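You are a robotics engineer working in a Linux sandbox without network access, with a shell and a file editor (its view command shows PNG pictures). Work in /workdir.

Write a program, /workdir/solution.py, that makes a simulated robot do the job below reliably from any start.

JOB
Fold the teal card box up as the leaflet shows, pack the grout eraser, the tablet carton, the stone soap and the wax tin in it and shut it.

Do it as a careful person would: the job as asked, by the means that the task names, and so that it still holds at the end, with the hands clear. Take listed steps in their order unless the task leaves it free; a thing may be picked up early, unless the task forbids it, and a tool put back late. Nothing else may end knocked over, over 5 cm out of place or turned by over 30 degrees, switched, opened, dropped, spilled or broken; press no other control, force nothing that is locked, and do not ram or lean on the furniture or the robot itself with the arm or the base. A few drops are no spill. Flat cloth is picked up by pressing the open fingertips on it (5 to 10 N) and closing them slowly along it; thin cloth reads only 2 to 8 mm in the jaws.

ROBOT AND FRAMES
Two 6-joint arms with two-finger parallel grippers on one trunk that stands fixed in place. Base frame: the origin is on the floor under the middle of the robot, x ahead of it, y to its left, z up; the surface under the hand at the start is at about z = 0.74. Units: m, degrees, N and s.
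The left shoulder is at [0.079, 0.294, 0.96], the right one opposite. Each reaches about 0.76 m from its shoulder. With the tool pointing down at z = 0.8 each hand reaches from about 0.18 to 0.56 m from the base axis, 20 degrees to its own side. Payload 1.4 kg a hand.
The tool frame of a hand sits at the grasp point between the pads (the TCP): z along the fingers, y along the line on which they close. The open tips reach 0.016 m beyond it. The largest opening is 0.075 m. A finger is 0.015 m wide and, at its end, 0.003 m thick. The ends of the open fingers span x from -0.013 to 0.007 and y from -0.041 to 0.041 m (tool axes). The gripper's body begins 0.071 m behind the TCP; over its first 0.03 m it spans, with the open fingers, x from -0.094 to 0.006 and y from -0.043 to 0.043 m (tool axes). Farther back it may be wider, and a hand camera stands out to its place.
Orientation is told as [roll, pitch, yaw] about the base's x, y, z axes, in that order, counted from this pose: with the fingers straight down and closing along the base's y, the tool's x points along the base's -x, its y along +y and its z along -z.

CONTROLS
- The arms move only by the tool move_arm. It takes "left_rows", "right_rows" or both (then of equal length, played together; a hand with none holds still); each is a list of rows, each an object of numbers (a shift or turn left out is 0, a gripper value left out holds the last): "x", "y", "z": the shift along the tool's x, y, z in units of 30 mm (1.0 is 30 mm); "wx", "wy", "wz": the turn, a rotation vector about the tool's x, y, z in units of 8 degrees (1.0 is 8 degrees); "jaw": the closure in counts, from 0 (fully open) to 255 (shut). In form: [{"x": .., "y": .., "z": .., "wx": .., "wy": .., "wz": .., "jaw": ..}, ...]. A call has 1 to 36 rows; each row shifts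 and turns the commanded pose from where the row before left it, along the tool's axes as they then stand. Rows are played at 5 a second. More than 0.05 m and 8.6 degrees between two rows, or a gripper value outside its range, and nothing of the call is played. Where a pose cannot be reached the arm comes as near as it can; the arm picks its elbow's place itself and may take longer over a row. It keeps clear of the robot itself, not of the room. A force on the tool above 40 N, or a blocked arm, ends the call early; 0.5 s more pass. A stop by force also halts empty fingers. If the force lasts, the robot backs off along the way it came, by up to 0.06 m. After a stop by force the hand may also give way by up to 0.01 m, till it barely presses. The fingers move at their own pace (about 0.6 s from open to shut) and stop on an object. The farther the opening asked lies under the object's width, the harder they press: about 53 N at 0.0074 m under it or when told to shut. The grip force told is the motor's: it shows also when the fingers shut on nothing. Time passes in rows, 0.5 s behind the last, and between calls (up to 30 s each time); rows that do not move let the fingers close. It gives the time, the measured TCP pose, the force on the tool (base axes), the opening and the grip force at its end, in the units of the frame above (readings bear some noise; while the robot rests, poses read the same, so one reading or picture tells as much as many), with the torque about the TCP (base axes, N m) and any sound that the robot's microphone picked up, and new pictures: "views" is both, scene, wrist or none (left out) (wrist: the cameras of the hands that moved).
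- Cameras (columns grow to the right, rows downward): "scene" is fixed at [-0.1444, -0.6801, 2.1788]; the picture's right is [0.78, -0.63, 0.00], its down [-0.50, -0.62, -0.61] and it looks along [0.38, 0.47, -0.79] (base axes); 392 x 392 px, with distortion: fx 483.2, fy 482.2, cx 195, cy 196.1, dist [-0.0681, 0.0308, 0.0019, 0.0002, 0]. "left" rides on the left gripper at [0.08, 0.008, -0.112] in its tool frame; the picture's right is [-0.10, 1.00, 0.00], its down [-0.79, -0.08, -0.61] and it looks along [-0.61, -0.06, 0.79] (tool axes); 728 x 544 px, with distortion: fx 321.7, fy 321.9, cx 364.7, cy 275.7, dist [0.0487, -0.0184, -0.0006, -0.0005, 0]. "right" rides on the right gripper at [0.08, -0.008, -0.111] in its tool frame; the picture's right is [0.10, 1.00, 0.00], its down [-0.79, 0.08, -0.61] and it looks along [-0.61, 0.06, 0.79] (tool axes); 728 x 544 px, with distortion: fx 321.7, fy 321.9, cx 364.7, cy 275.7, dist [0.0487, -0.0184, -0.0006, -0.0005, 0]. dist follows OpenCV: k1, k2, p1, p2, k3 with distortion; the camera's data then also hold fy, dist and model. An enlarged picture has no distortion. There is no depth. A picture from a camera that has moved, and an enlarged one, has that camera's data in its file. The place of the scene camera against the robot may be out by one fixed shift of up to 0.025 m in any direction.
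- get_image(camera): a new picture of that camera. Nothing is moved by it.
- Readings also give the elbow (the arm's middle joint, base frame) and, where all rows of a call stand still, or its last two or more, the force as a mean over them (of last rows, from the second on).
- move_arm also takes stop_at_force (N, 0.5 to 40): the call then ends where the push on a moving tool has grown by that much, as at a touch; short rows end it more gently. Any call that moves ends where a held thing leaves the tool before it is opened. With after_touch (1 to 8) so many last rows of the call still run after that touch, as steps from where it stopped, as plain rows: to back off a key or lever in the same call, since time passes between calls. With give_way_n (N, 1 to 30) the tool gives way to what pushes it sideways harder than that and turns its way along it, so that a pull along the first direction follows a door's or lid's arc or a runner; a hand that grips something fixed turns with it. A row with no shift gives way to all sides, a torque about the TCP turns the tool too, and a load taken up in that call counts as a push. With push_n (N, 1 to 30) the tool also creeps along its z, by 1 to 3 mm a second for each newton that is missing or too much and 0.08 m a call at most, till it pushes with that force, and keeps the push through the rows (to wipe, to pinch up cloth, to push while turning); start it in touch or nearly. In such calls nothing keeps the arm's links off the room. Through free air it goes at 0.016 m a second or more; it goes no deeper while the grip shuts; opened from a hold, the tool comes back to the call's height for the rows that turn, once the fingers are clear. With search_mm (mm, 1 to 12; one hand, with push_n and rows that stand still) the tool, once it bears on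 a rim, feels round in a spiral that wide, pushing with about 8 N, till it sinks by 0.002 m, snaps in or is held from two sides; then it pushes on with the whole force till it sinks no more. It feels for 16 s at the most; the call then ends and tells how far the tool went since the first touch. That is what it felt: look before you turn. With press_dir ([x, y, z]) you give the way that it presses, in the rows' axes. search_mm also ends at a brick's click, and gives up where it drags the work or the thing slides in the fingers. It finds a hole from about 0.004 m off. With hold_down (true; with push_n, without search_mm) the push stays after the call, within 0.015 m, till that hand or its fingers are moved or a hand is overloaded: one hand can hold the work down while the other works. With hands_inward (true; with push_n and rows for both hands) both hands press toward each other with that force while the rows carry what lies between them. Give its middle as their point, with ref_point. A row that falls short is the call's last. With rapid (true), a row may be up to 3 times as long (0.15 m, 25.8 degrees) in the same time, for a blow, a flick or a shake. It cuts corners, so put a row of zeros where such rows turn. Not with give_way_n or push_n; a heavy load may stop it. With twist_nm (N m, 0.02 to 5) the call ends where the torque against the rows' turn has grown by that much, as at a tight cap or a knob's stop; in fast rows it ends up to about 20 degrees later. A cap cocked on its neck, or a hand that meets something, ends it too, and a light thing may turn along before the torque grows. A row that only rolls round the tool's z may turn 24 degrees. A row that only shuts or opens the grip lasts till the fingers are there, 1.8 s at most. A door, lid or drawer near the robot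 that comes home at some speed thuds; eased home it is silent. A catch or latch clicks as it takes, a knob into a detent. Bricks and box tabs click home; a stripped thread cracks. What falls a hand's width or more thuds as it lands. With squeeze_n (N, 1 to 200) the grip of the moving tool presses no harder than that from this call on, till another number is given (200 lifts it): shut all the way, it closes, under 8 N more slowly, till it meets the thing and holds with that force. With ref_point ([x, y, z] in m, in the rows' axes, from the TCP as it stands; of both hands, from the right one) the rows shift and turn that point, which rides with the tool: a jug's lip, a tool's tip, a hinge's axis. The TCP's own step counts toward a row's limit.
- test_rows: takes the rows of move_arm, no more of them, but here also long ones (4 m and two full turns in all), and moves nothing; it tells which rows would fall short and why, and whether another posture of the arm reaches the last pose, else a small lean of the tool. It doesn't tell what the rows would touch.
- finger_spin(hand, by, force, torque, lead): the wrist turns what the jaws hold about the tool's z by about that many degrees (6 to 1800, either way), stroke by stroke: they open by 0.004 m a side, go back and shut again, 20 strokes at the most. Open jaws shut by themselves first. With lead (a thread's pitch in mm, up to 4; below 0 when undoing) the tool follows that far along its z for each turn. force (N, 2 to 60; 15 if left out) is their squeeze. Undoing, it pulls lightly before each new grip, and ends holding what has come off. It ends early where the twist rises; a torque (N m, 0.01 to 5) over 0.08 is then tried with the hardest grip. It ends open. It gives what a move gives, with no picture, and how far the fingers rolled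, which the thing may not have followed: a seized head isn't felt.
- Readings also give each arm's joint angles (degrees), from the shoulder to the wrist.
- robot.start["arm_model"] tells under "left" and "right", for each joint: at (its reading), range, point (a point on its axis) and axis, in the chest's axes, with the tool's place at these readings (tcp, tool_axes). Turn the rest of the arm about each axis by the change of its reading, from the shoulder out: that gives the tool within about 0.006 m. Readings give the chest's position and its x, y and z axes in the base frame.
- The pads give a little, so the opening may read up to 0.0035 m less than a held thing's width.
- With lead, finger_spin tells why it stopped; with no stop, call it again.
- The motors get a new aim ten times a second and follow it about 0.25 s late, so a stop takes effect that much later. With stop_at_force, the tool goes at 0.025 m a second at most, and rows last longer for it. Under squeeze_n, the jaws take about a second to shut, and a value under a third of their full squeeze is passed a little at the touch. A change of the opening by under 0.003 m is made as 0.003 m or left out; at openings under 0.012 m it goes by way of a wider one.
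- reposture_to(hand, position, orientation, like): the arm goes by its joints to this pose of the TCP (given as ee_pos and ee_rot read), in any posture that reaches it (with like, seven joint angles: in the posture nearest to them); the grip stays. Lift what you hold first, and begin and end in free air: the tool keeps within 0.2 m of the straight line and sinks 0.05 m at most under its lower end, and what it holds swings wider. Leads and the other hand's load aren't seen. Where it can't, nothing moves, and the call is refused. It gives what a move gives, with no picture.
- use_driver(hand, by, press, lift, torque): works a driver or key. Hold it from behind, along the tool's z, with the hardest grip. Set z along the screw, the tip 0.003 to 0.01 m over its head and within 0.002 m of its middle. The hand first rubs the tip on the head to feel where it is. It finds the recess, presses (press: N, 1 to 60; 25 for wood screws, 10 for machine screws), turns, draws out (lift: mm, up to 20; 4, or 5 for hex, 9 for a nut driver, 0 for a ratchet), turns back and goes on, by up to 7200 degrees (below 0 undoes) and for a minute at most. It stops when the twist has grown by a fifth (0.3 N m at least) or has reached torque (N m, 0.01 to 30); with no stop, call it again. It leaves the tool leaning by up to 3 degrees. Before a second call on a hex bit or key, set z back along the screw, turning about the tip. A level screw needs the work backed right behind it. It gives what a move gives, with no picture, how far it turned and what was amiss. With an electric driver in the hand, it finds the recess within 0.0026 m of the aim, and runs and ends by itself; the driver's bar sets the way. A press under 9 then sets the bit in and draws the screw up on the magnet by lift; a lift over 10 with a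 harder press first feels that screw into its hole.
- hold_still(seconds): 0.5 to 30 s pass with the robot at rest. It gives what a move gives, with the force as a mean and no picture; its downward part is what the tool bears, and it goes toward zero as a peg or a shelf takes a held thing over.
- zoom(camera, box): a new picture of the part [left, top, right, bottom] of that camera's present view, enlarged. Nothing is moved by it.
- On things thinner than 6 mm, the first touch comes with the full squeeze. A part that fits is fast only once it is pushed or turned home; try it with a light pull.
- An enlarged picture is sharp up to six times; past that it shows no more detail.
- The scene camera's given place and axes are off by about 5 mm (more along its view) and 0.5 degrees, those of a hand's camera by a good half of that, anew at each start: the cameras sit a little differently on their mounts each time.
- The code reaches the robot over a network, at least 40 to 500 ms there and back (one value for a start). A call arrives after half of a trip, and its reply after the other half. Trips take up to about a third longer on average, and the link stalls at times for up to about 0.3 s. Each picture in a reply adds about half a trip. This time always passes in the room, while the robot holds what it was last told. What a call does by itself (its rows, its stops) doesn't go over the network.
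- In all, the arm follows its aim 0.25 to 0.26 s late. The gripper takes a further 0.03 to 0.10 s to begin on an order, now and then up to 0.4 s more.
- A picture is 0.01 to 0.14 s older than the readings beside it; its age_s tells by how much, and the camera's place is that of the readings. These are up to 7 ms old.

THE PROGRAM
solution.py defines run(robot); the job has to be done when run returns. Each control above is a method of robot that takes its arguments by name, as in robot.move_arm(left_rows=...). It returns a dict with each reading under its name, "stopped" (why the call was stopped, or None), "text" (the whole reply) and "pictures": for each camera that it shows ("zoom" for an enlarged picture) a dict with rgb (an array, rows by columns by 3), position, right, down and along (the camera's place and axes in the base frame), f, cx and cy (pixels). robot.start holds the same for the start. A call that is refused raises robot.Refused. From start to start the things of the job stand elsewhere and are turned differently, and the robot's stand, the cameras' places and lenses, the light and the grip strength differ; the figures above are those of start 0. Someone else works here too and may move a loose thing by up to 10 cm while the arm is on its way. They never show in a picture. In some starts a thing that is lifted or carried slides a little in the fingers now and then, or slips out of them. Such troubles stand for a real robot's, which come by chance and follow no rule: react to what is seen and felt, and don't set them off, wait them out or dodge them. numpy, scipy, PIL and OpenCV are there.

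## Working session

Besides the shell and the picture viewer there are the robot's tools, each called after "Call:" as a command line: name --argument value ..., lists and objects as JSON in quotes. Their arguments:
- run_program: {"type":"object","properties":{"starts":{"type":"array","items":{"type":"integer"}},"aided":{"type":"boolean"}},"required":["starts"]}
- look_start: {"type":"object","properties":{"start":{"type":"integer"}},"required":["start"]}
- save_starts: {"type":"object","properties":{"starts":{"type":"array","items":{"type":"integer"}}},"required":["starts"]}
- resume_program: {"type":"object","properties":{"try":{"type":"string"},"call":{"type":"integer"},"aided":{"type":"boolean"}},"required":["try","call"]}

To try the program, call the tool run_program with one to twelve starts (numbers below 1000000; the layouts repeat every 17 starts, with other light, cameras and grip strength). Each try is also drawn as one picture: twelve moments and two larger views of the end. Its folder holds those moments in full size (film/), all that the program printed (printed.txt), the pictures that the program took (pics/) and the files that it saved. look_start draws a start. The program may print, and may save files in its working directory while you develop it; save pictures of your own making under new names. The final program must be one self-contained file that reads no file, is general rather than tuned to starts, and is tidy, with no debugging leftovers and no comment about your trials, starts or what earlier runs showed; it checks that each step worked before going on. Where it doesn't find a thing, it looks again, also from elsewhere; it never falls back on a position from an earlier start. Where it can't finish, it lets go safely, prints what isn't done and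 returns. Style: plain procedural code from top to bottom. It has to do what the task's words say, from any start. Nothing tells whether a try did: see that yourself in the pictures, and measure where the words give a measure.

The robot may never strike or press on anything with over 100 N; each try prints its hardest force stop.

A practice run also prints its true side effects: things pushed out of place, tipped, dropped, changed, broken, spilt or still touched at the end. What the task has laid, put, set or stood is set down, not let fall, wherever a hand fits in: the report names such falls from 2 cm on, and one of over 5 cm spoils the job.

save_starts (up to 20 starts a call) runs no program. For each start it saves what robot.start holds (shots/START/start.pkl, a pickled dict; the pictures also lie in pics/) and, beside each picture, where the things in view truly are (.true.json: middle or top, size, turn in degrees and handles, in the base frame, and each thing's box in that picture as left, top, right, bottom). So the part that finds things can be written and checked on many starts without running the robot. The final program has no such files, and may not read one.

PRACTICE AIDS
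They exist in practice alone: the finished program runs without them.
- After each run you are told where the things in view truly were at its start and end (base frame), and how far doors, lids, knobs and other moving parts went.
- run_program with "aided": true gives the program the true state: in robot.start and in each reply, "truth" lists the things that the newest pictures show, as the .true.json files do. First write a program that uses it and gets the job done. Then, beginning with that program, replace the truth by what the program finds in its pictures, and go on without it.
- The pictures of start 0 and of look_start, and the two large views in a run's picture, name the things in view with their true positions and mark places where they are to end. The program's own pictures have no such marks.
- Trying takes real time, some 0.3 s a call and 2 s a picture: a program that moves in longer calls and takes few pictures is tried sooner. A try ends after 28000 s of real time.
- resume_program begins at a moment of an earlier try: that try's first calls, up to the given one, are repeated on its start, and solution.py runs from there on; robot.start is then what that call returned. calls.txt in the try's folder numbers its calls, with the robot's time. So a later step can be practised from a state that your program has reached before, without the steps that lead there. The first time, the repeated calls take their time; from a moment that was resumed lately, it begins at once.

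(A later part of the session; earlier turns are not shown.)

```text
start 56: the program ran to its end; ended at 1075 s after 535 calls; force stops 0; side effects: none; picture: runs/049_start56/film.png
truly, at the start (base frame, m): teal card box middle [0.415, 0.184, 0.741], turned -37.0 degrees; grout eraser middle [0.396, -0.206, 0.753], turned 68.0 degrees; teal card box inside top [0.416, 0.185, 0.743], turned -37.0 degrees; tablet carton middle [0.5, -0.14, 0.753], turned 68.0 degrees; stone soap middle [0.433, -0.113, 0.753], turned 68.0 degrees; wax tin middle [0.462, -0.233, 0.753], turned -22.0 degrees; teal card box left front ear middle [0.272, 0.177, 0.741], turned to -0.0 degrees (shut 90.0, open 0.0); teal card box front wall middle [0.36, 0.113, 0.741], turned to -0.0 degrees (shut 90.0, open 0.0); teal card box wall top middle [0.345, 0.092, 0.741], turned to -0.0 degrees (shut 90.0, open 0.0); teal card box inner wall middle [0.329, 0.072, 0.741], turned to 0.0 degrees (shut 90.0, open 0.0); teal card box left side middle [0.328, 0.25, 0.741], turned to 0.0 degrees (shut 90.0, open 0.0); teal card box right front ear middle [0.446, 0.045, 0.741], turned to -0.0 degrees (shut 90.0, open 0.0); grey goods tray middle [0.448, -0.173, 0.746], turned -22.0 degrees; teal card box right side middle [0.501, 0.118, 0.741], turned to 0.0 degrees (shut 90.0, open 0.0); teal card box left back ear middle [0.382, 0.321, 0.741], turned to 0.0 degrees (shut 90.0, open 0.0); teal card box back wall middle [0.469, 0.255, 0.741], turned to -0.0 degrees (shut 90.0, open 0.0)
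truly, at the end (base frame, m): teal card box middle [0.287, 0.301, 0.741], turned -90.0 degrees; grout eraser middle [0.396, -0.206, 0.753], turned 68.0 degrees; teal card box inside top [0.289, 0.301, 0.743], turned -90.0 degrees; tablet carton middle [0.5, -0.14, 0.753], turned 68.0 degrees; stone soap middle [0.433, -0.113, 0.753], turned 68.0 degrees; wax tin middle [0.462, -0.233, 0.753], turned -22.0 degrees; teal card box left lid wing middle [0.437, 0.382, 0.815], turned to 93.7 degrees (shut 90.0, open 0.0); teal card box left back ear middle [0.35, 0.362, 0.764], turned to 91.7 degrees (shut 90.0, open 0.0); teal card box lid middle [0.443, 0.301, 0.8], turned to -0.2 degrees (shut 90.0, open 0.0); teal card box lid flap middle [0.51, 0.301, 0.843], turned to 0.9 degrees (shut 90.0, open 0.0); teal card box left side middle [0.287, 0.388, 0.764], turned to 89.9 degrees (shut 90.0, open 0.0); teal card box back wall middle [0.373, 0.301, 0.754], turned to 33.1 degrees (shut 90.0, open 0.0); teal card box right lid wing middle [0.436, 0.22, 0.815], turned to 92.9 degrees (shut 90.0, open 0.0); teal card box wall top middle [0.224, 0.301, 0.787], turned to 84.3 degrees (shut 90.0, open 0.0); teal card box right back ear middle [0.351, 0.24, 0.764], turned to 89.1 degrees (shut 90.0, open 0.0); teal card box inner wall middle [0.227, 0.301, 0.765], turned to 94.7 degrees (shut 90.0, open 0.0)
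truly, parts that move: teal card box left front ear turns from 90 (shut) to 0 (open) degrees: -0 at the start, -27.8 to 155.4 on the way, 89.6 at the end; teal card box front wall turns from 90 (shut) to 0 (open) degrees: -0 at the start, -0.7 to 90.7 on the way, 89.4 at the end; teal card box wall top turns from 90 (shut) to 0 (open) degrees: -0 at the start, -0.1 to 98.4 on the way, 84.3 at the end; teal card box inner wall turns from 90 (shut) to 0 (open) degrees: 0 at the start, 0 to 103.5 on the way, 94.7 at the end; teal card box left side turns from 90 (shut) to 0 (open) degrees: 0 at the start, 0 to 148 on the way, 89.9 at the end; teal card box right front ear turns from 90 (shut) to 0 (open) degrees: -0 at the start, -27.8 to 155 on the way, 89.6 at the end; teal card box right side turns from 90 (shut) to 0 (open) degrees: 0 at the start, 0 to 147.9 on the way, 89 at the end; teal card box left back ear turns from 90 (shut) to 0 (open) degrees: 0 at the start, -27.8 to 156.9 on the way, 91.7 at the end

start 57: the program ran to its end; ended at 927 s after 383 calls; force stops 0; side effects: none; picture: runs/049_start57/film.png
truly, at the start (base frame, m): teal card box middle [0.367, -0.004, 0.741], turned -111.0 degrees; grout eraser middle [0.466, -0.254, 0.753], turned -9.0 degrees; teal card box inside top [0.369, -0.005, 0.743], turned -111.0 degrees; tablet carton middle [0.553, -0.34, 0.753], turned -9.0 degrees; stone soap middle [0.565, -0.269, 0.753], turned -9.0 degrees; wax tin middle [0.455, -0.325, 0.753], turned -99.0 degrees; teal card box front wall middle [0.284, 0.028, 0.741], turned to -0.0 degrees (shut 90.0, open 0.0); teal card box wall top middle [0.26, 0.038, 0.741], turned to -0.0 degrees (shut 90.0, open 0.0);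 teal card box inner wall middle [0.237, 0.047, 0.741], turned to 0.0 degrees (shut 90.0, open 0.0); teal card box right front ear middle [0.242, -0.072, 0.741], turned to -0.0 degrees (shut 90.0, open 0.0); teal card box right side middle [0.328, -0.106, 0.741], turned to 0.0 degrees (shut 90.0, open 0.0); teal card box left front ear middle [0.322, 0.131, 0.741], turned to -0.0 degrees (shut 90.0, open 0.0); teal card box left side middle [0.407, 0.097, 0.741], turned to 0.0 degrees (shut 90.0, open 0.0); teal card box back wall middle [0.451, -0.037, 0.741], turned to -0.0 degrees (shut 90.0, open 0.0); teal card box right back ear middle [0.41, -0.138, 0.741], turned to 0.0 degrees (shut 90.0, open 0.0); teal card box left back ear middle [0.49, 0.065, 0.741], turned to 0.0 degrees (shut 90.0, open 0.0)
truly, at the end (base frame, m): teal card box middle [0.355, 0.131, 0.741], turned -2.0 degrees; teal card box back wall middle [0.357, 0.198, 0.764], turned to 87.2 degrees (shut 90.0, open 0.0); grey goods tray middle [0.51, -0.297, 0.746], turned -99.0 degrees; teal card box lid middle [0.355, 0.138, 0.786], turned to 93.0 degrees (shut 90.0, open 0.0); teal card box left lid wing middle [0.274, 0.138, 0.77], turned to 92.6 degrees (shut 90.0, open 0.0); teal card box left side middle [0.268, 0.134, 0.764], turned to 89.4 degrees (shut 90.0, open 0.0); teal card box right side middle [0.442, 0.128, 0.764], turned to 89.7 degrees (shut 90.0, open 0.0); teal card box wall top middle [0.353, 0.067, 0.787], turned to 82.3 degrees (shut 90.0, open 0.0); teal card box lid flap middle [0.353, 0.076, 0.768], turned to 86.5 degrees (shut 90.0, open 0.0); teal card box left front ear middle [0.295, 0.069, 0.764], turned to 89.6 degrees (shut 90.0, open 0.0); teal card box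 inner wall middle [0.353, 0.071, 0.765], turned to 96.7 degrees (shut 90.0, open 0.0); teal card box front wall middle [0.353, 0.064, 0.764], turned to 89.4 degrees (shut 90.0, open 0.0)
truly, parts that move: teal card box front wall turns from 90 (shut) to 0 (open) degrees: -0 at the start, -1.2 to 90.6 on the way, 89.4 at the end; teal card box wall top turns from 90 (shut) to 0 (open) degrees: -0 at the start, -0.1 to 98.3 on the way, 82.3 at the end; teal card box inner wall turns from 90 (shut) to 0 (open) degrees: 0 at the start, 0 to 109.6 on the way, 96.7 at the end; teal card box right front ear turns from 90 (shut) to 0 (open) degrees: -0 at the start, -26.6 to 150.6 on the way, 89.6 at the end; teal card box right side turns from 90 (shut) to 0 (open) degrees: 0 at the start, 0 to 147.3 on the way, 89.7 at the end; teal card box left front ear turns from 90 (shut) to 0 (open) degrees: -0 at the start, -26.7 to 156.1 on the way, 89.6 at the end; teal card box left side turns from 90 (shut) to 0 (open) degrees: 0 at the start, -0.1 to 147.4 on the way, 89.4 at the end; teal card box back wall turns from 90 (shut) to 0 (open) degrees: -0 at the start, -0.4 to 90.6 on the way, 87.2 at the end

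start 59: the program ran to its end; ended at 1063 s after 525 calls; force stops 0; side effects: none; picture: runs/049_start59/film.png
truly, at the start (base frame, m): teal card box middle [0.413, 0.131, 0.741], turned 2.0 degrees; grout eraser middle [0.466, -0.206, 0.753], turned -40.0 degrees; teal card box inside top [0.413, 0.133, 0.743], turned 2.0 degrees; tablet carton middle [0.497, -0.325, 0.753], turned -40.0 degrees; stone soap middle [0.543, -0.27, 0.753], turned -40.0 degrees; wax tin middle [0.42, -0.261, 0.753], turned -130.0 degrees; teal card box left front ear middle [0.307, 0.036, 0.741], turned to -0.0 degrees (shut 90.0, open 0.0); teal card box left side middle [0.304, 0.128, 0.741], turned to 0.0 degrees (shut 90.0, open 0.0); teal card box front wall middle [0.416, 0.042, 0.741], turned to -0.0 degrees (shut 90.0, open 0.0); teal card box wall top middle [0.416, 0.016, 0.741], turned to -0.0 degrees (shut 90.0, open 0.0); teal card box inner wall middle [0.417, -0.01, 0.741], turned to 0.0 degrees (shut 90.0, open 0.0); teal card box left back ear middle [0.301, 0.216, 0.741], turned to 0.0 degrees (shut 90.0, open 0.0); teal card box back wall middle [0.41, 0.22, 0.741], turned to -0.0 degrees (shut 90.0, open 0.0); grey goods tray middle [0.481, -0.266, 0.746], turned -130.0 degrees; teal card box right front ear middle [0.525, 0.042, 0.741], turned to -0.0 degrees (shut 90.0, open 0.0); teal card box left lid wing middle [0.309, 0.304, 0.741], turned to 0.0 degrees (shut 90.0, open 0.0)
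truly, at the end (base frame, m): teal card box middle [0.291, 0.301, 0.741], turned -90.0 degrees; grout eraser middle [0.466, -0.206, 0.753], turned -40.0 degrees; teal card box inside top [0.293, 0.301, 0.743], turned -90.0 degrees; tablet carton middle [0.497, -0.325, 0.753], turned -40.0 degrees; stone soap middle [0.543, -0.27, 0.753], turned -40.0 degrees; wax tin middle [0.42, -0.261, 0.753], turned -130.0 degrees; teal card box left lid wing middle [0.443, 0.381, 0.813], turned to 92.8 degrees (shut 90.0, open 0.0); teal card box left back ear middle [0.355, 0.362, 0.764], turned to 90.2 degrees (shut 90.0, open 0.0); teal card box lid middle [0.449, 0.3, 0.797], turned to -1.1 degrees (shut 90.0, open 0.0); teal card box left side middle [0.292, 0.388, 0.764], turned to 89.8 degrees (shut 90.0, open 0.0); teal card box lid flap middle [0.517, 0.3, 0.839], turned to 0.9 degrees (shut 90.0, open 0.0); teal card box back wall middle [0.377, 0.301, 0.754], turned to 32.2 degrees (shut 90.0, open 0.0); teal card box wall top middle [0.228, 0.302, 0.787], turned to 81.5 degrees (shut 90.0, open 0.0); teal card box right lid wing middle [0.442, 0.219, 0.813], turned to 93.2 degrees (shut 90.0, open 0.0); teal card box right back ear middle [0.354, 0.24, 0.764], turned to 89.3 degrees (shut 90.0, open 0.0); teal card box inner wall middle [0.232, 0.302, 0.765], turned to 97.5 degrees (shut 90.0, open 0.0)
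truly, parts that move: teal card box left front ear turns from 90 (shut) to 0 (open) degrees: -0 at the start, -27 to 156.5 on the way, 89.6 at the end; teal card box left side turns from 90 (shut) to 0 (open) degrees: 0 at the start, 0 to 147.5 on the way, 89.8 at the end; teal card box front wall turns from 90 (shut) to 0 (open) degrees: -0 at the start, -1.3 to 90.6 on the way, 89.4 at the end; teal card box wall top turns from 90 (shut) to 0 (open) degrees: -0 at the start, -0.1 to 98.5 on the way, 81.5 at the end; teal card box inner wall turns from 90 (shut) to 0 (open) degrees: 0 at the start, 0 to 110.3 on the way, 97.5 at the end; teal card box left back ear turns from 90 (shut) to 0 (open) degrees: 0 at the start, -27.5 to 156.1 on the way, 90.2 at the end; teal card box back wall turns from 90 (shut) to 0 (open) degrees: -0 at the start, -0.5 to 90.6 on the way, 32.2 at the end; teal card box right front ear turns from 90 (shut) to 0 (open) degrees: -0 at the start, -27.7 to 150.1 on the way, 89.6 at the end

start 60: the program ran to its end; ended at 921 s after 354 calls; force stops 0; side effects: none; picture: runs/049_start60/film.png
truly, at the start (base frame, m): teal card box middle [0.437, 0.148, 0.741], turned -102.0 degrees; grout eraser middle [0.354, -0.244, 0.753], turned 48.0 degrees; teal card box inside top [0.439, 0.148, 0.743], turned -102.0 degrees; tablet carton middle [0.475, -0.218, 0.753], turned 48.0 degrees; stone soap middle [0.422, -0.17, 0.753], turned 48.0 degrees; wax tin middle [0.408, -0.292, 0.753], turned -42.0 degrees; teal card box right front ear middle [0.325, 0.06, 0.741], turned to -0.0 degrees (shut 90.0, open 0.0); teal card box inner wall middle [0.299, 0.177, 0.741], turned to 0.0 degrees (shut 90.0, open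 0.0); teal card box wall top middle [0.324, 0.172, 0.741], turned to -0.0 degrees (shut 90.0, open 0.0); teal card box front wall middle [0.35, 0.166, 0.741], turned to -0.0 degrees (shut 90.0, open 0.0); teal card box right side middle [0.415, 0.041, 0.741], turned to 0.0 degrees (shut 90.0, open 0.0); grey goods tray middle [0.415, -0.231, 0.746], turned -42.0 degrees; teal card box right back ear middle [0.502, 0.024, 0.741], turned to 0.0 degrees (shut 90.0, open 0.0); teal card box left front ear middle [0.369, 0.274, 0.741], turned to -0.0 degrees (shut 90.0, open 0.0); teal card box back wall middle [0.525, 0.13, 0.741], turned to -0.0 degrees (shut 90.0, open 0.0); teal card box left side middle [0.459, 0.255, 0.741], turned to 0.0 degrees (shut 90.0, open 0.0)
truly, at the end (base frame, m): teal card box inside top [0.368, 0.131, 0.743], turned 1.0 degrees; teal card box back wall middle [0.368, 0.197, 0.764], turned to 87.4 degrees (shut 90.0, open 0.0); grey goods tray middle [0.411, -0.229, 0.746], turned -42.0 degrees; teal card box right back ear middle [0.429, 0.194, 0.764], turned to 89.4 degrees (shut 90.0, open 0.0); teal card box lid middle [0.368, 0.136, 0.784], turned to 94.7 degrees (shut 90.0, open 0.0); teal card box left lid wing middle [0.287, 0.134, 0.767], turned to 91.4 degrees (shut 90.0, open 0.0); teal card box left side middle [0.282, 0.129, 0.764], turned to 89.8 degrees (shut 90.0, open 0.0); teal card box right lid wing middle [0.45, 0.135, 0.767], turned to 92.1 degrees (shut 90.0, open 0.0); teal card box right side middle [0.455, 0.13, 0.764], turned to 89.9 degrees (shut 90.0, open 0.0); teal card box wall top middle [0.369, 0.066, 0.787], turned to 82.3 degrees (shut 90.0, open 0.0); teal card box inner wall middle [0.369, 0.07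, 0.765], turned to 96.7 degrees (shut 90.0, open 0.0); teal card box front wall middle [0.369, 0.063, 0.764], turned to 89.4 degrees (shut 90.0, open 0.0)
truly, parts that move: teal card box right front ear turns from 90 (shut) to 0 (open) degrees: -0 at the start, -27.2 to 151.9 on the way, 89.6 at the end; teal card box inner wall turns from 90 (shut) to 0 (open) degrees: 0 at the start, 0 to 108.6 on the way, 96.7 at the end; teal card box wall top turns from 90 (shut) to 0 (open) degrees: -0 at the start, -0.1 to 98.5 on the way, 82.3 at the end; teal card box front wall turns from 90 (shut) to 0 (open) degrees: -0 at the start, -1.2 to 90.7 on the way, 89.4 at the end; teal card box right side turns from 90 (shut) to 0 (open) degrees: 0 at the start, 0 to 147.5 on the way, 89.9 at the end; teal card box right back ear turns from 90 (shut) to 0 (open) degrees: 0 at the start, -27.7 to 152.5 on the way, 89.4 at the end; teal card box left front ear turns from 90 (shut) to 0 (open) degrees: -0 at the start, -23.7 to 155.8 on the way, 89.6 at the end; teal card box back wall turns from 90 (shut) to 0 (open) degrees: -0 at the start, -0.3 to 90.6 on the way, 87.4 at the end

start 61: the program crashed; ended at 73 s after 64 calls; force stops 0; side effects: none; picture: runs/049_start61/film.png
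truly, at the start (base frame, m): teal card box middle [0.511, 0.164, 0.741], turned -72.0 degrees; grout eraser middle [0.542, -0.214, 0.753], turned 136.0 degrees; teal card box inside top [0.512, 0.164, 0.743], turned -72.0 degrees; tablet carton middle [0.519, -0.093, 0.753], turned 136.0 degrees; stone soap middle [0.47, -0.145, 0.753], turned 136.0 degrees; wax tin middle [0.591, -0.162, 0.753], turned 46.0 degrees; teal card box inner wall middle [0.377, 0.119, 0.741], turned to 0.0 degrees (shut 90.0, open 0.0); teal card box wall top middle [0.402, 0.127, 0.741], turned to -0.0 degrees (shut 90.0, open 0.0); grey goods tray middle [0.53, -0.154, 0.746], turned 46.0 degrees; teal card box front wall middle [0.426, 0.135, 0.741], turned to -0.0 degrees (shut 90.0, open 0.0); teal card box right front ear middle [0.458, 0.031, 0.741], turned to -0.0 degrees (shut 90.0, open 0.0); teal card box left front ear middle [0.389, 0.238, 0.741], turned to -0.0 degrees (shut 90.0, open 0.0); teal card box right side middle [0.545, 0.06, 0.741], turned to 0.0 degrees (shut 90.0, open 0.0); teal card box left side middle [0.476, 0.267, 0.741], turned to 0.0 degrees (shut 90.0, open 0.0); teal card box back wall middle [0.596, 0.192, 0.741], turned to -0.0 degrees (shut 90.0, open 0.0); teal card box right back ear middle [0.629, 0.088, 0.741], turned to 0.0 degrees (shut 90.0, open 0.0)
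truly, at the end (base frame, m): teal card box middle [0.511, 0.164, 0.741], turned -72.0 degrees; grout eraser middle [0.542, -0.214, 0.753], turned 136.0 degrees; teal card box inside top [0.512, 0.164, 0.743], turned -72.0 degrees; tablet carton middle [0.519, -0.093, 0.753], turned 136.0 degrees; stone soap middle [0.47, -0.145, 0.753], turned 136.0 degrees; wax tin middle [0.591, -0.162, 0.753], turned 46.0 degrees; teal card box left front ear middle [0.389, 0.238, 0.741], turned to -0.0 degrees (shut 90.0, open 0.0); teal card box left side middle [0.476, 0.267, 0.741], turned to 0.0 degrees (shut 90.0, open 0.0); teal card box front wall middle [0.426, 0.135, 0.741], turned to -0.0 degrees (shut 90.0, open 0.0); teal card box wall top middle [0.402, 0.127, 0.741], turned to -0.0 degrees (shut 90.0, open 0.0); teal card box inner wall middle [0.377, 0.119, 0.741], turned to 0.0 degrees (shut 90.0, open 0.0); teal card box left lid wing middle [0.646, 0.313, 0.741], turned to 0.0 degrees (shut 90.0, open 0.0); grey goods tray middle [0.53, -0.154, 0.746], turned 46.0 degrees; teal card box back wall middle [0.596, 0.192, 0.741], turned to -0.0 degrees (shut 90.0, open 0.0)
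truly, parts that move: teal card box inner wall turns from 90 (shut) to 0 (open) degrees: 0 at the start, 0 to 0 on the way, 0 at the end; teal card box wall top turns from 90 (shut) to 0 (open) degrees: -0 at the start, -0 to -0 on the way, -0 at the end; teal card box front wall turns from 90 (shut) to 0 (open) degrees: -0 at the start, -0 to -0 on the way, -0 at the end; teal card box right front ear turns from 90 (shut) to 0 (open) degrees: -0 at the start, -0 to -0 on the way, -0 at the end; teal card box left front ear turns from 90 (shut) to 0 (open) degrees: -0 at the start, -0 to -0 on the way, -0 at the end; teal card box right side turns from 90 (shut) to 0 (open) degrees: 0 at the start, 0 to 0 on the way, 0 at the end; teal card box left side turns from 90 (shut) to 0 (open) degrees: 0 at the start, 0 to 0 on the way, 0 at the end; teal card box back wall turns from 90 (shut) to 0 (open) degrees: -0 at the start, -0 to -0 on the way, -0 at the end
Traceback (most recent call last):
  File "solution.py", line 1966, in run
    restore(robot); dev(PICS=1,QUIET=bool(SIM),HIDE=ALL)
    ~~~~~~~^^^^^^^
  File "solution.py", line 1916, in restore
    dev_begin(robot); find_blank(); return
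                      ~~~~~~~~~~^^
  File "solution.py", line 1889, in find_blank
    _find_blank(); world.gauge=world.box@inverse(tbox()); log('gauge',turn_of(world.gauge[:3,:3]),world.box[:3,3]-tbox()[:3,3],'t',world.reply['t'])
    ~~~~~~~~~~~^^
  File "solution.py", line 1049, in find_blank
    raise Trouble("the blank isn't to be made out")
<run_path>.Trouble: the blank isn't to be made out

start 63: the program ran to its end; ended at 1017 s after 454 calls; force stops 0; side effects: none; picture: runs/049_start63/film.png
truly, at the start (base frame, m): teal card box middle [0.414, 0.162, 0.741], turned 29.0 degrees; grout eraser middle [0.261, -0.152, 0.753], turned 54.0 degrees; teal card box inside top [0.413, 0.164, 0.743], turned 29.0 degrees; tablet carton middle [0.378, -0.113, 0.753], turned 54.0 degrees; stone soap middle [0.319, -0.071, 0.753], turned 54.0 degrees; wax tin middle [0.319, -0.194, 0.753], turned -36.0 degrees; grey goods tray middle [0.319, -0.133, 0.746], turned -36.0 degrees; teal card box back wall middle [0.371, 0.24, 0.741], turned to -0.0 degrees (shut 90.0, open 0.0); teal card box left side middle [0.319, 0.109, 0.741], turned to 0.0 degrees (shut 90.0, open 0.0); teal card box left back ear middle [0.276, 0.187, 0.741], turned to 0.0 degrees (shut 90.0, open 0.0); teal card box lid middle [0.33, 0.314, 0.741], turned to -0.0 degrees (shut 90.0, open 0.0); teal card box front wall middle [0.457, 0.084, 0.741], turned to -0.0 degrees (shut 90.0, open 0.0); teal card box left lid wing middle [0.242, 0.268, 0.741], turned to 0.0 degrees (shut 90.0, open 0.0); teal card box left front ear middle [0.363, 0.029, 0.741], turned to -0.0 degrees (shut 90.0, open 0.0); teal card box right side middle [0.51, 0.215, 0.741], turned to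 0.0 degrees (shut 90.0, open 0.0); teal card box right back ear middle [0.466, 0.292, 0.741], turned to 0.0 degrees (shut 90.0, open 0.0)
truly, at the end (base frame, m): teal card box back wall middle [0.36, 0.201, 0.764], turned to 87.2 degrees (shut 90.0, open 0.0); teal card box right back ear middle [0.421, 0.198, 0.764], turned to 89.3 degrees (shut 90.0, open 0.0); teal card box lid middle [0.361, 0.141, 0.787], turned to 92.7 degrees (shut 90.0, open 0.0); teal card box left lid wing middle [0.28, 0.136, 0.77], turned to 92.0 degrees (shut 90.0, open 0.0); teal card box left side middle [0.275, 0.132, 0.764], turned to 90.1 degrees (shut 90.0, open 0.0); grey goods tray middle [0.315, -0.134, 0.746], turned -36.0 degrees; teal card box right lid wing middle [0.442, 0.139, 0.77], turned to 93.3 degrees (shut 90.0, open 0.0); teal card box right side middle [0.448, 0.135, 0.764], turned to 89.4 degrees (shut 90.0, open 0.0); teal card box wall top middle [0.362, 0.07, 0.787], turned to 81.4 degrees (shut 90.0, open 0.0); teal card box lid flap middle [0.362, 0.078, 0.769], turned to 86.8 degrees (shut 90.0, open 0.0); teal card box inner wall middle [0.362, 0.074, 0.765], turned to 97.6 degrees (shut 90.0, open 0.0); teal card box front wall middle [0.362, 0.067, 0.764], turned to 89.4 degrees (shut 90.0, open 0.0)
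truly, parts that move: teal card box back wall turns from 90 (shut) to 0 (open) degrees: -0 at the start, -0.7 to 90.6 on the way, 87.2 at the end; teal card box left side turns from 90 (shut) to 0 (open) degrees: 0 at the start, 0 to 147.6 on the way, 90.1 at the end; teal card box left back ear turns from 90 (shut) to 0 (open) degrees: 0 at the start, -27.8 to 156.1 on the way, 89.5 at the end; teal card box lid turns from 90 (shut) to 0 (open) degrees: -0 at the start, -0.9 to 92.7 on the way, 92.7 at the end; teal card box front wall turns from 90 (shut) to 0 (open) degrees: -0 at the start, -1.3 to 90.7 on the way, 89.4 at the end; teal card box left lid wing turns from 90 (shut) to 0 (open) degrees: 0 at the start, 0 to 156.1 on the way, 92 at the end; teal card box left front ear turns from 90 (shut) to 0 (open) degrees: -0 at the start, -27.4 to 156.8 on the way, 89.6 at the end; teal card box right side turns from 90 (shut) to 0 (open) degrees: 0 at the start, -0.1 to 147.8 on the way, 89.4 at the end

start 64: the program ran to its end; ended at 1034 s after 414 calls; force stops 0; side effects: none; picture: runs/049_start64/film.png
truly, at the start (base frame, m): teal card box middle [0.477, 0.055, 0.741], turned 54.0 degrees; grout eraser middle [0.534, -0.337, 0.753], turned 142.0 degrees; teal card box inside top [0.476, 0.056, 0.743], turned 54.0 degrees; tablet carton middle [0.499, -0.219, 0.753], turned 142.0 degrees; stone soap middle [0.455, -0.276, 0.753], turned 142.0 degrees; wax tin middle [0.578, -0.28, 0.753], turned 52.0 degrees; teal card box left lid wing middle [0.276, 0.077, 0.741], turned to 0.0 degrees (shut 90.0, open 0.0); teal card box left back ear middle [0.341, 0.018, 0.741], turned to 0.0 degrees (shut 90.0, open 0.0);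 teal card box lid middle [0.336, 0.156, 0.741], turned to -0.0 degrees (shut 90.0, open 0.0); teal card box back wall middle [0.405, 0.107, 0.741], turned to -0.0 degrees (shut 90.0, open 0.0); teal card box lid flap middle [0.272, 0.202, 0.741], turned to 0.0 degrees (shut 90.0, open 0.0); teal card box left side middle [0.413, -0.034, 0.741], turned to 0.0 degrees (shut 90.0, open 0.0); teal card box right lid wing middle [0.392, 0.238, 0.741], turned to 0.0 degrees (shut 90.0, open 0.0); teal card box right back ear middle [0.469, 0.195, 0.741], turned to 0.0 degrees (shut 90.0, open 0.0); teal card box left front ear middle [0.488, -0.087, 0.741], turned to -0.0 degrees (shut 90.0, open 0.0); teal card box right side middle [0.541, 0.143, 0.741], turned to 0.0 degrees (shut 90.0, open 0.0)
truly, at the end (base frame, m): teal card box middle [0.367, 0.124, 0.741], turned -1.0 degrees; teal card box inside top [0.367, 0.125, 0.743], turned -1.0 degrees; teal card box left back ear middle [0.307, 0.188, 0.764], turned to 89.4 degrees (shut 90.0, open 0.0); teal card box back wall middle [0.368, 0.191, 0.764], turned to 87.4 degrees (shut 90.0, open 0.0); grey goods tray middle [0.515, -0.279, 0.746], turned 52.0 degrees; teal card box lid middle [0.367, 0.131, 0.783], turned to 95.6 degrees (shut 90.0, open 0.0); teal card box left lid wing middle [0.286, 0.13, 0.766], turned to 91.7 degrees (shut 90.0, open 0.0); teal card box left side middle [0.28, 0.125, 0.764], turned to 90.2 degrees (shut 90.0, open 0.0); teal card box right side middle [0.453, 0.122, 0.764], turned to 89.8 degrees (shut 90.0, open 0.0); teal card box wall top middle [0.366, 0.06, 0.787], turned to 82.0 degrees (shut 90.0, open 0.0); teal card box lid flap middle [0.366, 0.068, 0.762], turned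 to 84.0 degrees (shut 90.0, open 0.0); teal card box left front ear middle [0.308, 0.061, 0.764], turned to 89.6 degrees (shut 90.0, open 0.0); teal card box inner wall middle [0.366, 0.064, 0.765], turned to 97.0 degrees (shut 90.0, open 0.0); teal card box front wall middle [0.366, 0.057, 0.764], turned to 89.4 degrees (shut 90.0, open 0.0)
truly, parts that move: teal card box left lid wing turns from 90 (shut) to 0 (open) degrees: 0 at the start, 0 to 155 on the way, 91.7 at the end; teal card box left back ear turns from 90 (shut) to 0 (open) degrees: 0 at the start, -27.8 to 155.9 on the way, 89.4 at the end; teal card box lid turns from 90 (shut) to 0 (open) degrees: -0 at the start, -0.4 to 95.6 on the way, 95.6 at the end; teal card box back wall turns from 90 (shut) to 0 (open) degrees: -0 at the start, -0.5 to 90.6 on the way, 87.4 at the end; teal card box lid flap turns from 90 (shut) to 0 (open) degrees: 0 at the start, 0 to 114.3 on the way, 84 at the end; teal card box left side turns from 90 (shut) to 0 (open) degrees: 0 at the start, 0 to 147.9 on the way, 90.2 at the end; teal card box right lid wing turns from 90 (shut) to 0 (open) degrees: 0 at the start, 0 to 155.7 on the way, 92.6 at the end; teal card box right back ear turns from 90 (shut) to 0 (open) degrees: 0 at the start, -27.8 to 151.3 on the way, 89.4 at the end

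start 66: the program ran to its end; ended at 899 s after 403 calls; force stops 1, the hardest at 40 N; side effects: none; picture: runs/049_start66/film.png
truly, at the start (base frame, m): teal card box middle [0.504, 0.168, 0.741], turned -43.0 degrees; grout eraser middle [0.511, -0.138, 0.753], turned -177.0 degrees; teal card box inside top [0.505, 0.169, 0.743], turned -43.0 degrees; tablet carton middle [0.407, -0.071, 0.753], turned -177.0 degrees; stone soap middle [0.411, -0.143, 0.753], turned -177.0 degrees; wax tin middle [0.507, -0.066, 0.753], turned 93.0 degrees; teal card box left front ear middle [0.362, 0.175, 0.741], turned to -0.0 degrees (shut 90.0, open 0.0); teal card box wall top middle [0.425, 0.084, 0.741], turned to -0.0 degrees (shut 90.0, open 0.0); teal card box front wall middle [0.443, 0.103, 0.741], turned to -0.0 degrees (shut 90.0, open 0.0); teal card box left side middle [0.425, 0.242, 0.741], turned to 0.0 degrees (shut 90.0, open 0.0); teal card box inner wall middle [0.408, 0.065, 0.741], turned to 0.0 degrees (shut 90.0, open 0.0); grey goods tray middle [0.459, -0.104, 0.746], turned 93.0 degrees; teal card box left back ear middle [0.485, 0.307, 0.741], turned to 0.0 degrees (shut 90.0, open 0.0); teal card box right front ear middle [0.521, 0.026, 0.741], turned to -0.0 degrees (shut 90.0, open 0.0); teal card box back wall middle [0.565, 0.233, 0.741], turned to -0.0 degrees (shut 90.0, open 0.0); teal card box right side middle [0.584, 0.093, 0.741], turned to 0.0 degrees (shut 90.0, open 0.0)
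truly, at the end (base frame, m): teal card box back wall middle [0.365, 0.195, 0.764], turned to 87.2 degrees (shut 90.0, open 0.0); teal card box right back ear middle [0.426, 0.189, 0.764], turned to 89.3 degrees (shut 90.0, open 0.0); teal card box lid middle [0.363, 0.134, 0.786], turned to 92.8 degrees (shut 90.0, open 0.0); teal card box left lid wing middle [0.282, 0.134, 0.77], turned to 93.1 degrees (shut 90.0, open 0.0); teal card box left side middle [0.276, 0.129, 0.764], turned to 90.4 degrees (shut 90.0, open 0.0); teal card box right lid wing middle [0.444, 0.129, 0.77], turned to 92.1 degrees (shut 90.0, open 0.0); teal card box right side middle [0.45, 0.124, 0.764], turned to 89.4 degrees (shut 90.0, open 0.0); teal card box wall top middle [0.361, 0.063, 0.787], turned to 84.2 degrees (shut 90.0, open 0.0); teal card box inner wall middle [0.361, 0.067, 0.765], turned to 94.8 degrees (shut 90.0, open 0.0); grey goods tray middle [0.459, -0.106, 0.746], turned 93.0 degrees; teal card box front wall middle [0.361, 0.06, 0.764], turned to 89.4 degrees (shut 90.0, open 0.0)
truly, parts that move: teal card box left front ear turns from 90 (shut) to 0 (open) degrees: -0 at the start, -27.8 to 158.7 on the way, 89.6 at the end; teal card box wall top turns from 90 (shut) to 0 (open) degrees: -0 at the start, -0.1 to 98.5 on the way, 84.2 at the end; teal card box front wall turns from 90 (shut) to 0 (open) degrees: -0 at the start, -0.2 to 90.7 on the way, 89.4 at the end; teal card box left side turns from 90 (shut) to 0 (open) degrees: 0 at the start, 0 to 148.2 on the way, 90.4 at the end; teal card box inner wall turns from 90 (shut) to 0 (open) degrees: 0 at the start, 0 to 109.3 on the way, 94.8 at the end; teal card box left back ear turns from 90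 (shut) to 0 (open) degrees: 0 at the start, -27.8 to 157.4 on the way, 89.9 at the end; teal card box right front ear turns from 90 (shut) to 0 (open) degrees: -0 at the start, -25.7 to 148.4 on the way, 89.6 at the end; teal card box back wall turns from 90 (shut) to 0 (open) degrees: -0 at the start, -0.7 to 90.6 on the way, 87.2 at the end

start 71: the program ran to its end; ended at 1085 s after 415 calls; force stops 0; side effects: none; picture: runs/049_start71/film.png
truly, at the start (base frame, m): teal card box middle [0.356, 0.309, 0.741], turned -6.0 degrees; grout eraser middle [0.328, 0.017, 0.753], turned 31.0 degrees; teal card box inside top [0.356, 0.31, 0.743], turned -6.0 degrees; tablet carton middle [0.45, 0.008, 0.753], turned 31.0 degrees; stone soap middle [0.413, 0.069, 0.753], turned 31.0 degrees; wax tin middle [0.365, -0.044, 0.753], turned -59.0 degrees; teal card box front wall middle [0.348, 0.22, 0.741], turned to -0.0 degrees (shut 90.0, open 0.0); teal card box wall top middle [0.345, 0.194, 0.741], turned to -0.0 degrees (shut 90.0, open 0.0); teal card box right side middle [0.465, 0.298, 0.741], turned to 0.0 degrees (shut 90.0, open 0.0); teal card box back wall middle [0.365, 0.398, 0.741], turned to -0.0 degrees (shut 90.0, open 0.0); teal card box inner wall middle [0.343, 0.169, 0.741], turned to 0.0 degrees (shut 90.0, open 0.0); teal card box left side middle [0.248, 0.319, 0.741], turned to 0.0 degrees (shut 90.0, open 0.0); teal card box right front ear middle [0.456, 0.207, 0.741], turned to -0.0 degrees (shut 90.0, open 0.0); grey goods tray middle [0.389, 0.012, 0.746], turned -59.0 degrees; teal card box left front ear middle [0.239, 0.228, 0.741], turned to -0.0 degrees (shut 90.0, open 0.0); teal card box right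 back ear middle [0.473, 0.386, 0.741], turned to 0.0 degrees (shut 90.0, open 0.0)
truly, at the end (base frame, m): teal card box inside top [0.37, 0.245, 0.743], turned 1.0 degrees; teal card box back wall middle [0.368, 0.311, 0.764], turned to 87.4 degrees (shut 90.0, open 0.0); teal card box lid middle [0.37, 0.25, 0.783], turned to 95.5 degrees (shut 90.0, open 0.0); teal card box right back ear middle [0.429, 0.308, 0.764], turned to 89.4 degrees (shut 90.0, open 0.0); teal card box left lid wing middle [0.288, 0.246, 0.766], turned to 92.4 degrees (shut 90.0, open 0.0); teal card box left side middle [0.283, 0.241, 0.764], turned to 90.2 degrees (shut 90.0, open 0.0); teal card box right lid wing middle [0.451, 0.25, 0.766], turned to 92.2 degrees (shut 90.0, open 0.0); teal card box right side middle [0.456, 0.245, 0.764], turned to 89.8 degrees (shut 90.0, open 0.0); teal card box wall top middle [0.371, 0.18, 0.787], turned to 82.5 degrees (shut 90.0, open 0.0); teal card box inner wall middle [0.371, 0.183, 0.765], turned to 96.5 degrees (shut 90.0, open 0.0); teal card box front wall middle [0.371, 0.176, 0.764], turned to 89.4 degrees (shut 90.0, open 0.0)
truly, parts that move: teal card box front wall turns from 90 (shut) to 0 (open) degrees: -0 at the start, -0.8 to 90.7 on the way, 89.4 at the end; teal card box wall top turns from 90 (shut) to 0 (open) degrees: -0 at the start, -0.2 to 98.7 on the way, 82.5 at the end; teal card box right side turns from 90 (shut) to 0 (open) degrees: 0 at the start, -0.1 to 147.6 on the way, 89.8 at the end; teal card box back wall turns from 90 (shut) to 0 (open) degrees: -0 at the start, -0.4 to 90.6 on the way, 87.4 at the end; teal card box inner wall turns from 90 (shut) to 0 (open) degrees: 0 at the start, 0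 to 109.3 on the way, 96.5 at the end; teal card box left side turns from 90 (shut) to 0 (open) degrees: 0 at the start, 0 to 147.4 on the way, 90.2 at the end; teal card box right front ear turns from 90 (shut) to 0 (open) degrees: -0 at the start, -27.5 to 153.9 on the way, 89.6 at the end; teal card box left front ear turns from 90 (shut) to 0 (open) degrees: -0 at the start, -26.9 to 155.6 on the way, 89.6 at the end
```

```bash
cd /workdir; for s in 51 52 54 56 57 59 60 63 64 66 71; do echo "== $s: $(grep -E "^CKPT" runs/049_start$s/log.txt | awk '{printf "%s:%d ", $2, $5}') real $(grep -E "^CKPT" runs/049_start$s/log.txt | tail -1 | awk '{print $7}')"; grep -E "PRINT|FAILED|VISIONFAIL" runs/049_start$s/log.txt | cut -c1-140 | uniq -c; done
```

```text
== 51: clear_the_way:52 raise_sides:175 close_front:383 close_back:519 shape_lid:673 pack_goods:848 close_lid:893 put_tray_back:893  real 2118
      1 PRINT Trouble with locking the front wall: the right hand can't reach.
      1 PRINT Trouble with packing the tablet carton: stopped in row 1 (right hand): the held thing left the tool; the commanded pose is now the mea
== 52: clear_the_way:47 raise_sides:197 close_front:383 close_back:504 shape_lid:658 pack_goods:798 close_lid:853 put_tray_back:853  real 2015
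== 54: clear_the_way:58 raise_sides:316  real 682
      2 PRINT Trouble with raising a side: stopped in row 5 (left hand): the force on the tool passed its limit at 40 N (the readings are from after
      2 PRINT Trouble with locking the front wall: stopped in row 15 (right hand): the held thing left the tool; the commanded pose is now the measu
      2 VISIONFAIL the box isn't to be made out
      1 FAILED close_front the box isn't to be made out
== 56: clear_the_way:48 raise_sides:272 close_front:457 close_back:580  real 1336
      1 VISIONFAIL
     16 PRINT Trouble with moving the box: no posture reaches.
      1 PRINT Trouble with folding the flap: the box can't be moved.
     16 PRINT Trouble with moving the box: no posture reaches.
      1 PRINT Trouble with folding the flap: the box can't be moved.
     16 PRINT Trouble with moving the box: no posture reaches.
      1 PRINT Trouble with folding the flap: the box can't be moved.
     16 PRINT Trouble with moving the box: no posture reaches.
      1 PRINT Trouble with folding the flap: the box can't be moved.
      1 FAILED shape_lid folding the flap didn't succeed
== 57: clear_the_way:58 raise_sides:229 close_front:416 close_back:540 shape_lid:696 pack_goods:849 close_lid:917 put_tray_back:917  real 2052
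== 59: clear_the_way:51 raise_sides:258 close_front:442 close_back:563  real 1346
     16 PRINT Trouble with moving the box: no posture reaches.
      1 PRINT Trouble with folding the flap: the box can't be moved.
     16 PRINT Trouble with moving the box: no posture reaches.
      1 PRINT Trouble with folding the flap: the box can't be moved.
     16 PRINT Trouble with moving the box: no posture reaches.
      1 PRINT Trouble with folding the flap: the box can't be moved.
     16 PRINT Trouble with moving the box: no posture reaches.
      1 PRINT Trouble with folding the flap: the box can't be moved.
      1 FAILED shape_lid folding the flap didn't succeed
== 60: clear_the_way:58 raise_sides:192 close_front:399 close_back:529 shape_lid:692 pack_goods:865 close_lid:912 put_tray_back:912  real 1983
== 63: clear_the_way:48 raise_sides:267 close_front:520 close_back:654 shape_lid:808 pack_goods:964 close_lid:1010 put_tray_back:1010  real 2252
      2 PRINT Trouble with locking the front wall: the right hand can't reach.
      1 PRINT Trouble with packing the grout eraser: the grout eraser has been moved.
== 64: clear_the_way:57 raise_sides:350 close_front:540 close_back:666 shape_lid:825 pack_goods:968 close_lid:1023 put_tray_back:1023  real 2195
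== 66: clear_the_way:45 raise_sides:221 close_front:401 close_back:520 shape_lid:712 pack_goods:846 close_lid:892 put_tray_back:892  real 1981
      1 PRINT Trouble with raising a side: stopped in row 9 (left hand): the force on the tool passed its limit at 40 N (the readings are from after
      3 PRINT Trouble with folding a wing: stopped in row 9 (left hand): the held thing left the tool; the commanded pose is now the measured one.
== 71: clear_the_way:71 raise_sides:278 close_front:496 close_back:626 shape_lid:792 pack_goods:959 close_lid:1008 put_tray_back:1077  real 2325
```

```bash
cd /workdir && tail -22 runs/049_start56/log.txt | cut -c1-230; echo; tail -12 runs/049_start59/log.txt | cut -c1-230; cat runs/049_start61/log.txt | cut -c1-250
```

```text
  SURVEY [287. 301.] -90 box 0,-1,-0 z0 t0 back:33 wing-:94 wing+:93 top:84 | err 0.4,-0.9,-0.3  sh 0.50 t 1019.1 n 495
PRINT Trouble with moving the box: no posture reaches.
  SURVEY [287. 301.] -90 box 0,-1,-0 z0 t0 back:33 wing-:94 wing+:93 top:84 | err 0.4,-0.8,-0.3  sh 0.50 t 1024.5 n 499
PRINT Trouble with moving the box: no posture reaches.
  SURVEY [287. 301.] -90 box 0,-1,-0 z0 t0 back:33 wing-:94 wing+:93 top:84 | err 0.3,-0.9,-0.4  sh 0.51 t 1030.2 n 503
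PRINT Trouble with moving the box: no posture reaches.
  SURVEY [287. 301.] -90 box 0,-1,-0 z0 t0 back:33 wing-:94 wing+:93 top:84 | err 0.4,-0.6,-0.3  sh 0.46 t 1035.9 n 507
PRINT Trouble with moving the box: no posture reaches.
  SURVEY [287. 301.] -90 box 0,-1,-0 z0 t0 back:33 wing-:94 wing+:93 top:84 | err 0.3,-0.6,-0.2  sh 0.49 t 1041.6 n 511
PRINT Trouble with moving the box: no posture reaches.
  SURVEY [287. 301.] -90 box 0,-1,-0 z0 t0 back:33 wing-:94 wing+:93 top:84 | err -0.1,-0.2,-0.2  sh 0.52 t 1047.1 n 515
PRINT Trouble with moving the box: no posture reaches.
  SURVEY [287. 301.] -90 box -0,-0,-0 z0 t0 back:33 wing-:94 wing+:93 top:84 | err 0.0,-0.3,-0.2  sh 0.53 t 1052.7 n 519
PRINT Trouble with moving the box: no posture reaches.
  SURVEY [287. 301.] -90 box 0,-0,-0 z0 t0 back:33 wing-:94 wing+:93 top:84 | err 0.3,-0.8,-0.4  sh 0.49 t 1058.3 n 523
PRINT Trouble with moving the box: no posture reaches.
  SURVEY [287. 301.] -90 box 0,-1,-0 z0 t0 back:33 wing-:94 wing+:93 top:84 | err 0.3,-1.0,-0.2  sh 0.48 t 1064.1 n 527
PRINT Trouble with moving the box: no posture reaches.
  SURVEY [287. 301.] -90 box 0,-1,-0 z0 t0 back:33 wing-:94 wing+:93 top:84 | err 0.5,-0.8,-0.3  sh 0.44 t 1069.6 n 531
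PRINT Trouble with folding the flap: the box can't be moved.
  SURVEY [287. 301.] -90 box 0,-1,-0 z0 t0 back:33 wing-:94 wing+:93 top:84 | err 0.5,-1.4,-0.5  sh 0.46 t 1074.8 n 535
FAILED shape_lid folding the flap didn't succeed

  SURVEY [291. 301.] -90 box -0,0,0 z0 t0 back:32 inner:98? wing-:93 wing+:93 top:82 | err 0.6,0.9,0.3  sh 0.52 t 1034.3 n 505
PRINT Trouble with moving the box: no posture reaches.
  SURVEY [291. 301.] -90 box 1,1,0 z0 t0 back:32 inner:98? wing-:93 wing+:93 top:82 | err 0.3,0.3,0.2  sh 0.56 t 1039.9 n 509
PRINT Trouble with moving the box: no posture reaches.
  SURVEY [291. 301.] -90 box 0,0,0 z0 t0 back:32 inner:98? wing-:93 wing+:93 top:82 | err 0.3,0.5,0.2  sh 0.57 t 1045.4 n 513
PRINT Trouble with moving the box: no posture reaches.
  SURVEY [291. 301.] -90 box 0,0,0 z0 t0 back:32 inner:98? wing-:93 wing+:93 top:82 | err 0.8,0.1,0.2  sh 0.56 t 1051.1 n 517
PRINT Trouble with moving the box: no posture reaches.
  SURVEY [291. 301.] -90 box 1,0,0 z0 t0 back:32 inner:98? wing-:93 wing+:93 top:82 | err 0.3,0.4,0.1  sh 0.57 t 1056.9 n 521
PRINT Trouble with folding the flap: the box can't be moved.
  SURVEY [291. 301.] -90 box 0,0,0 z0 t0 back:32 inner:98? wing-:93 wing+:93 top:82 | err 0.0,0.9,0.1  sh 0.56 t 1062.3 n 525
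FAILED shape_lid folding the flap didn't succeedcat: runs/049_start61/log.txt: No such file or directory
```

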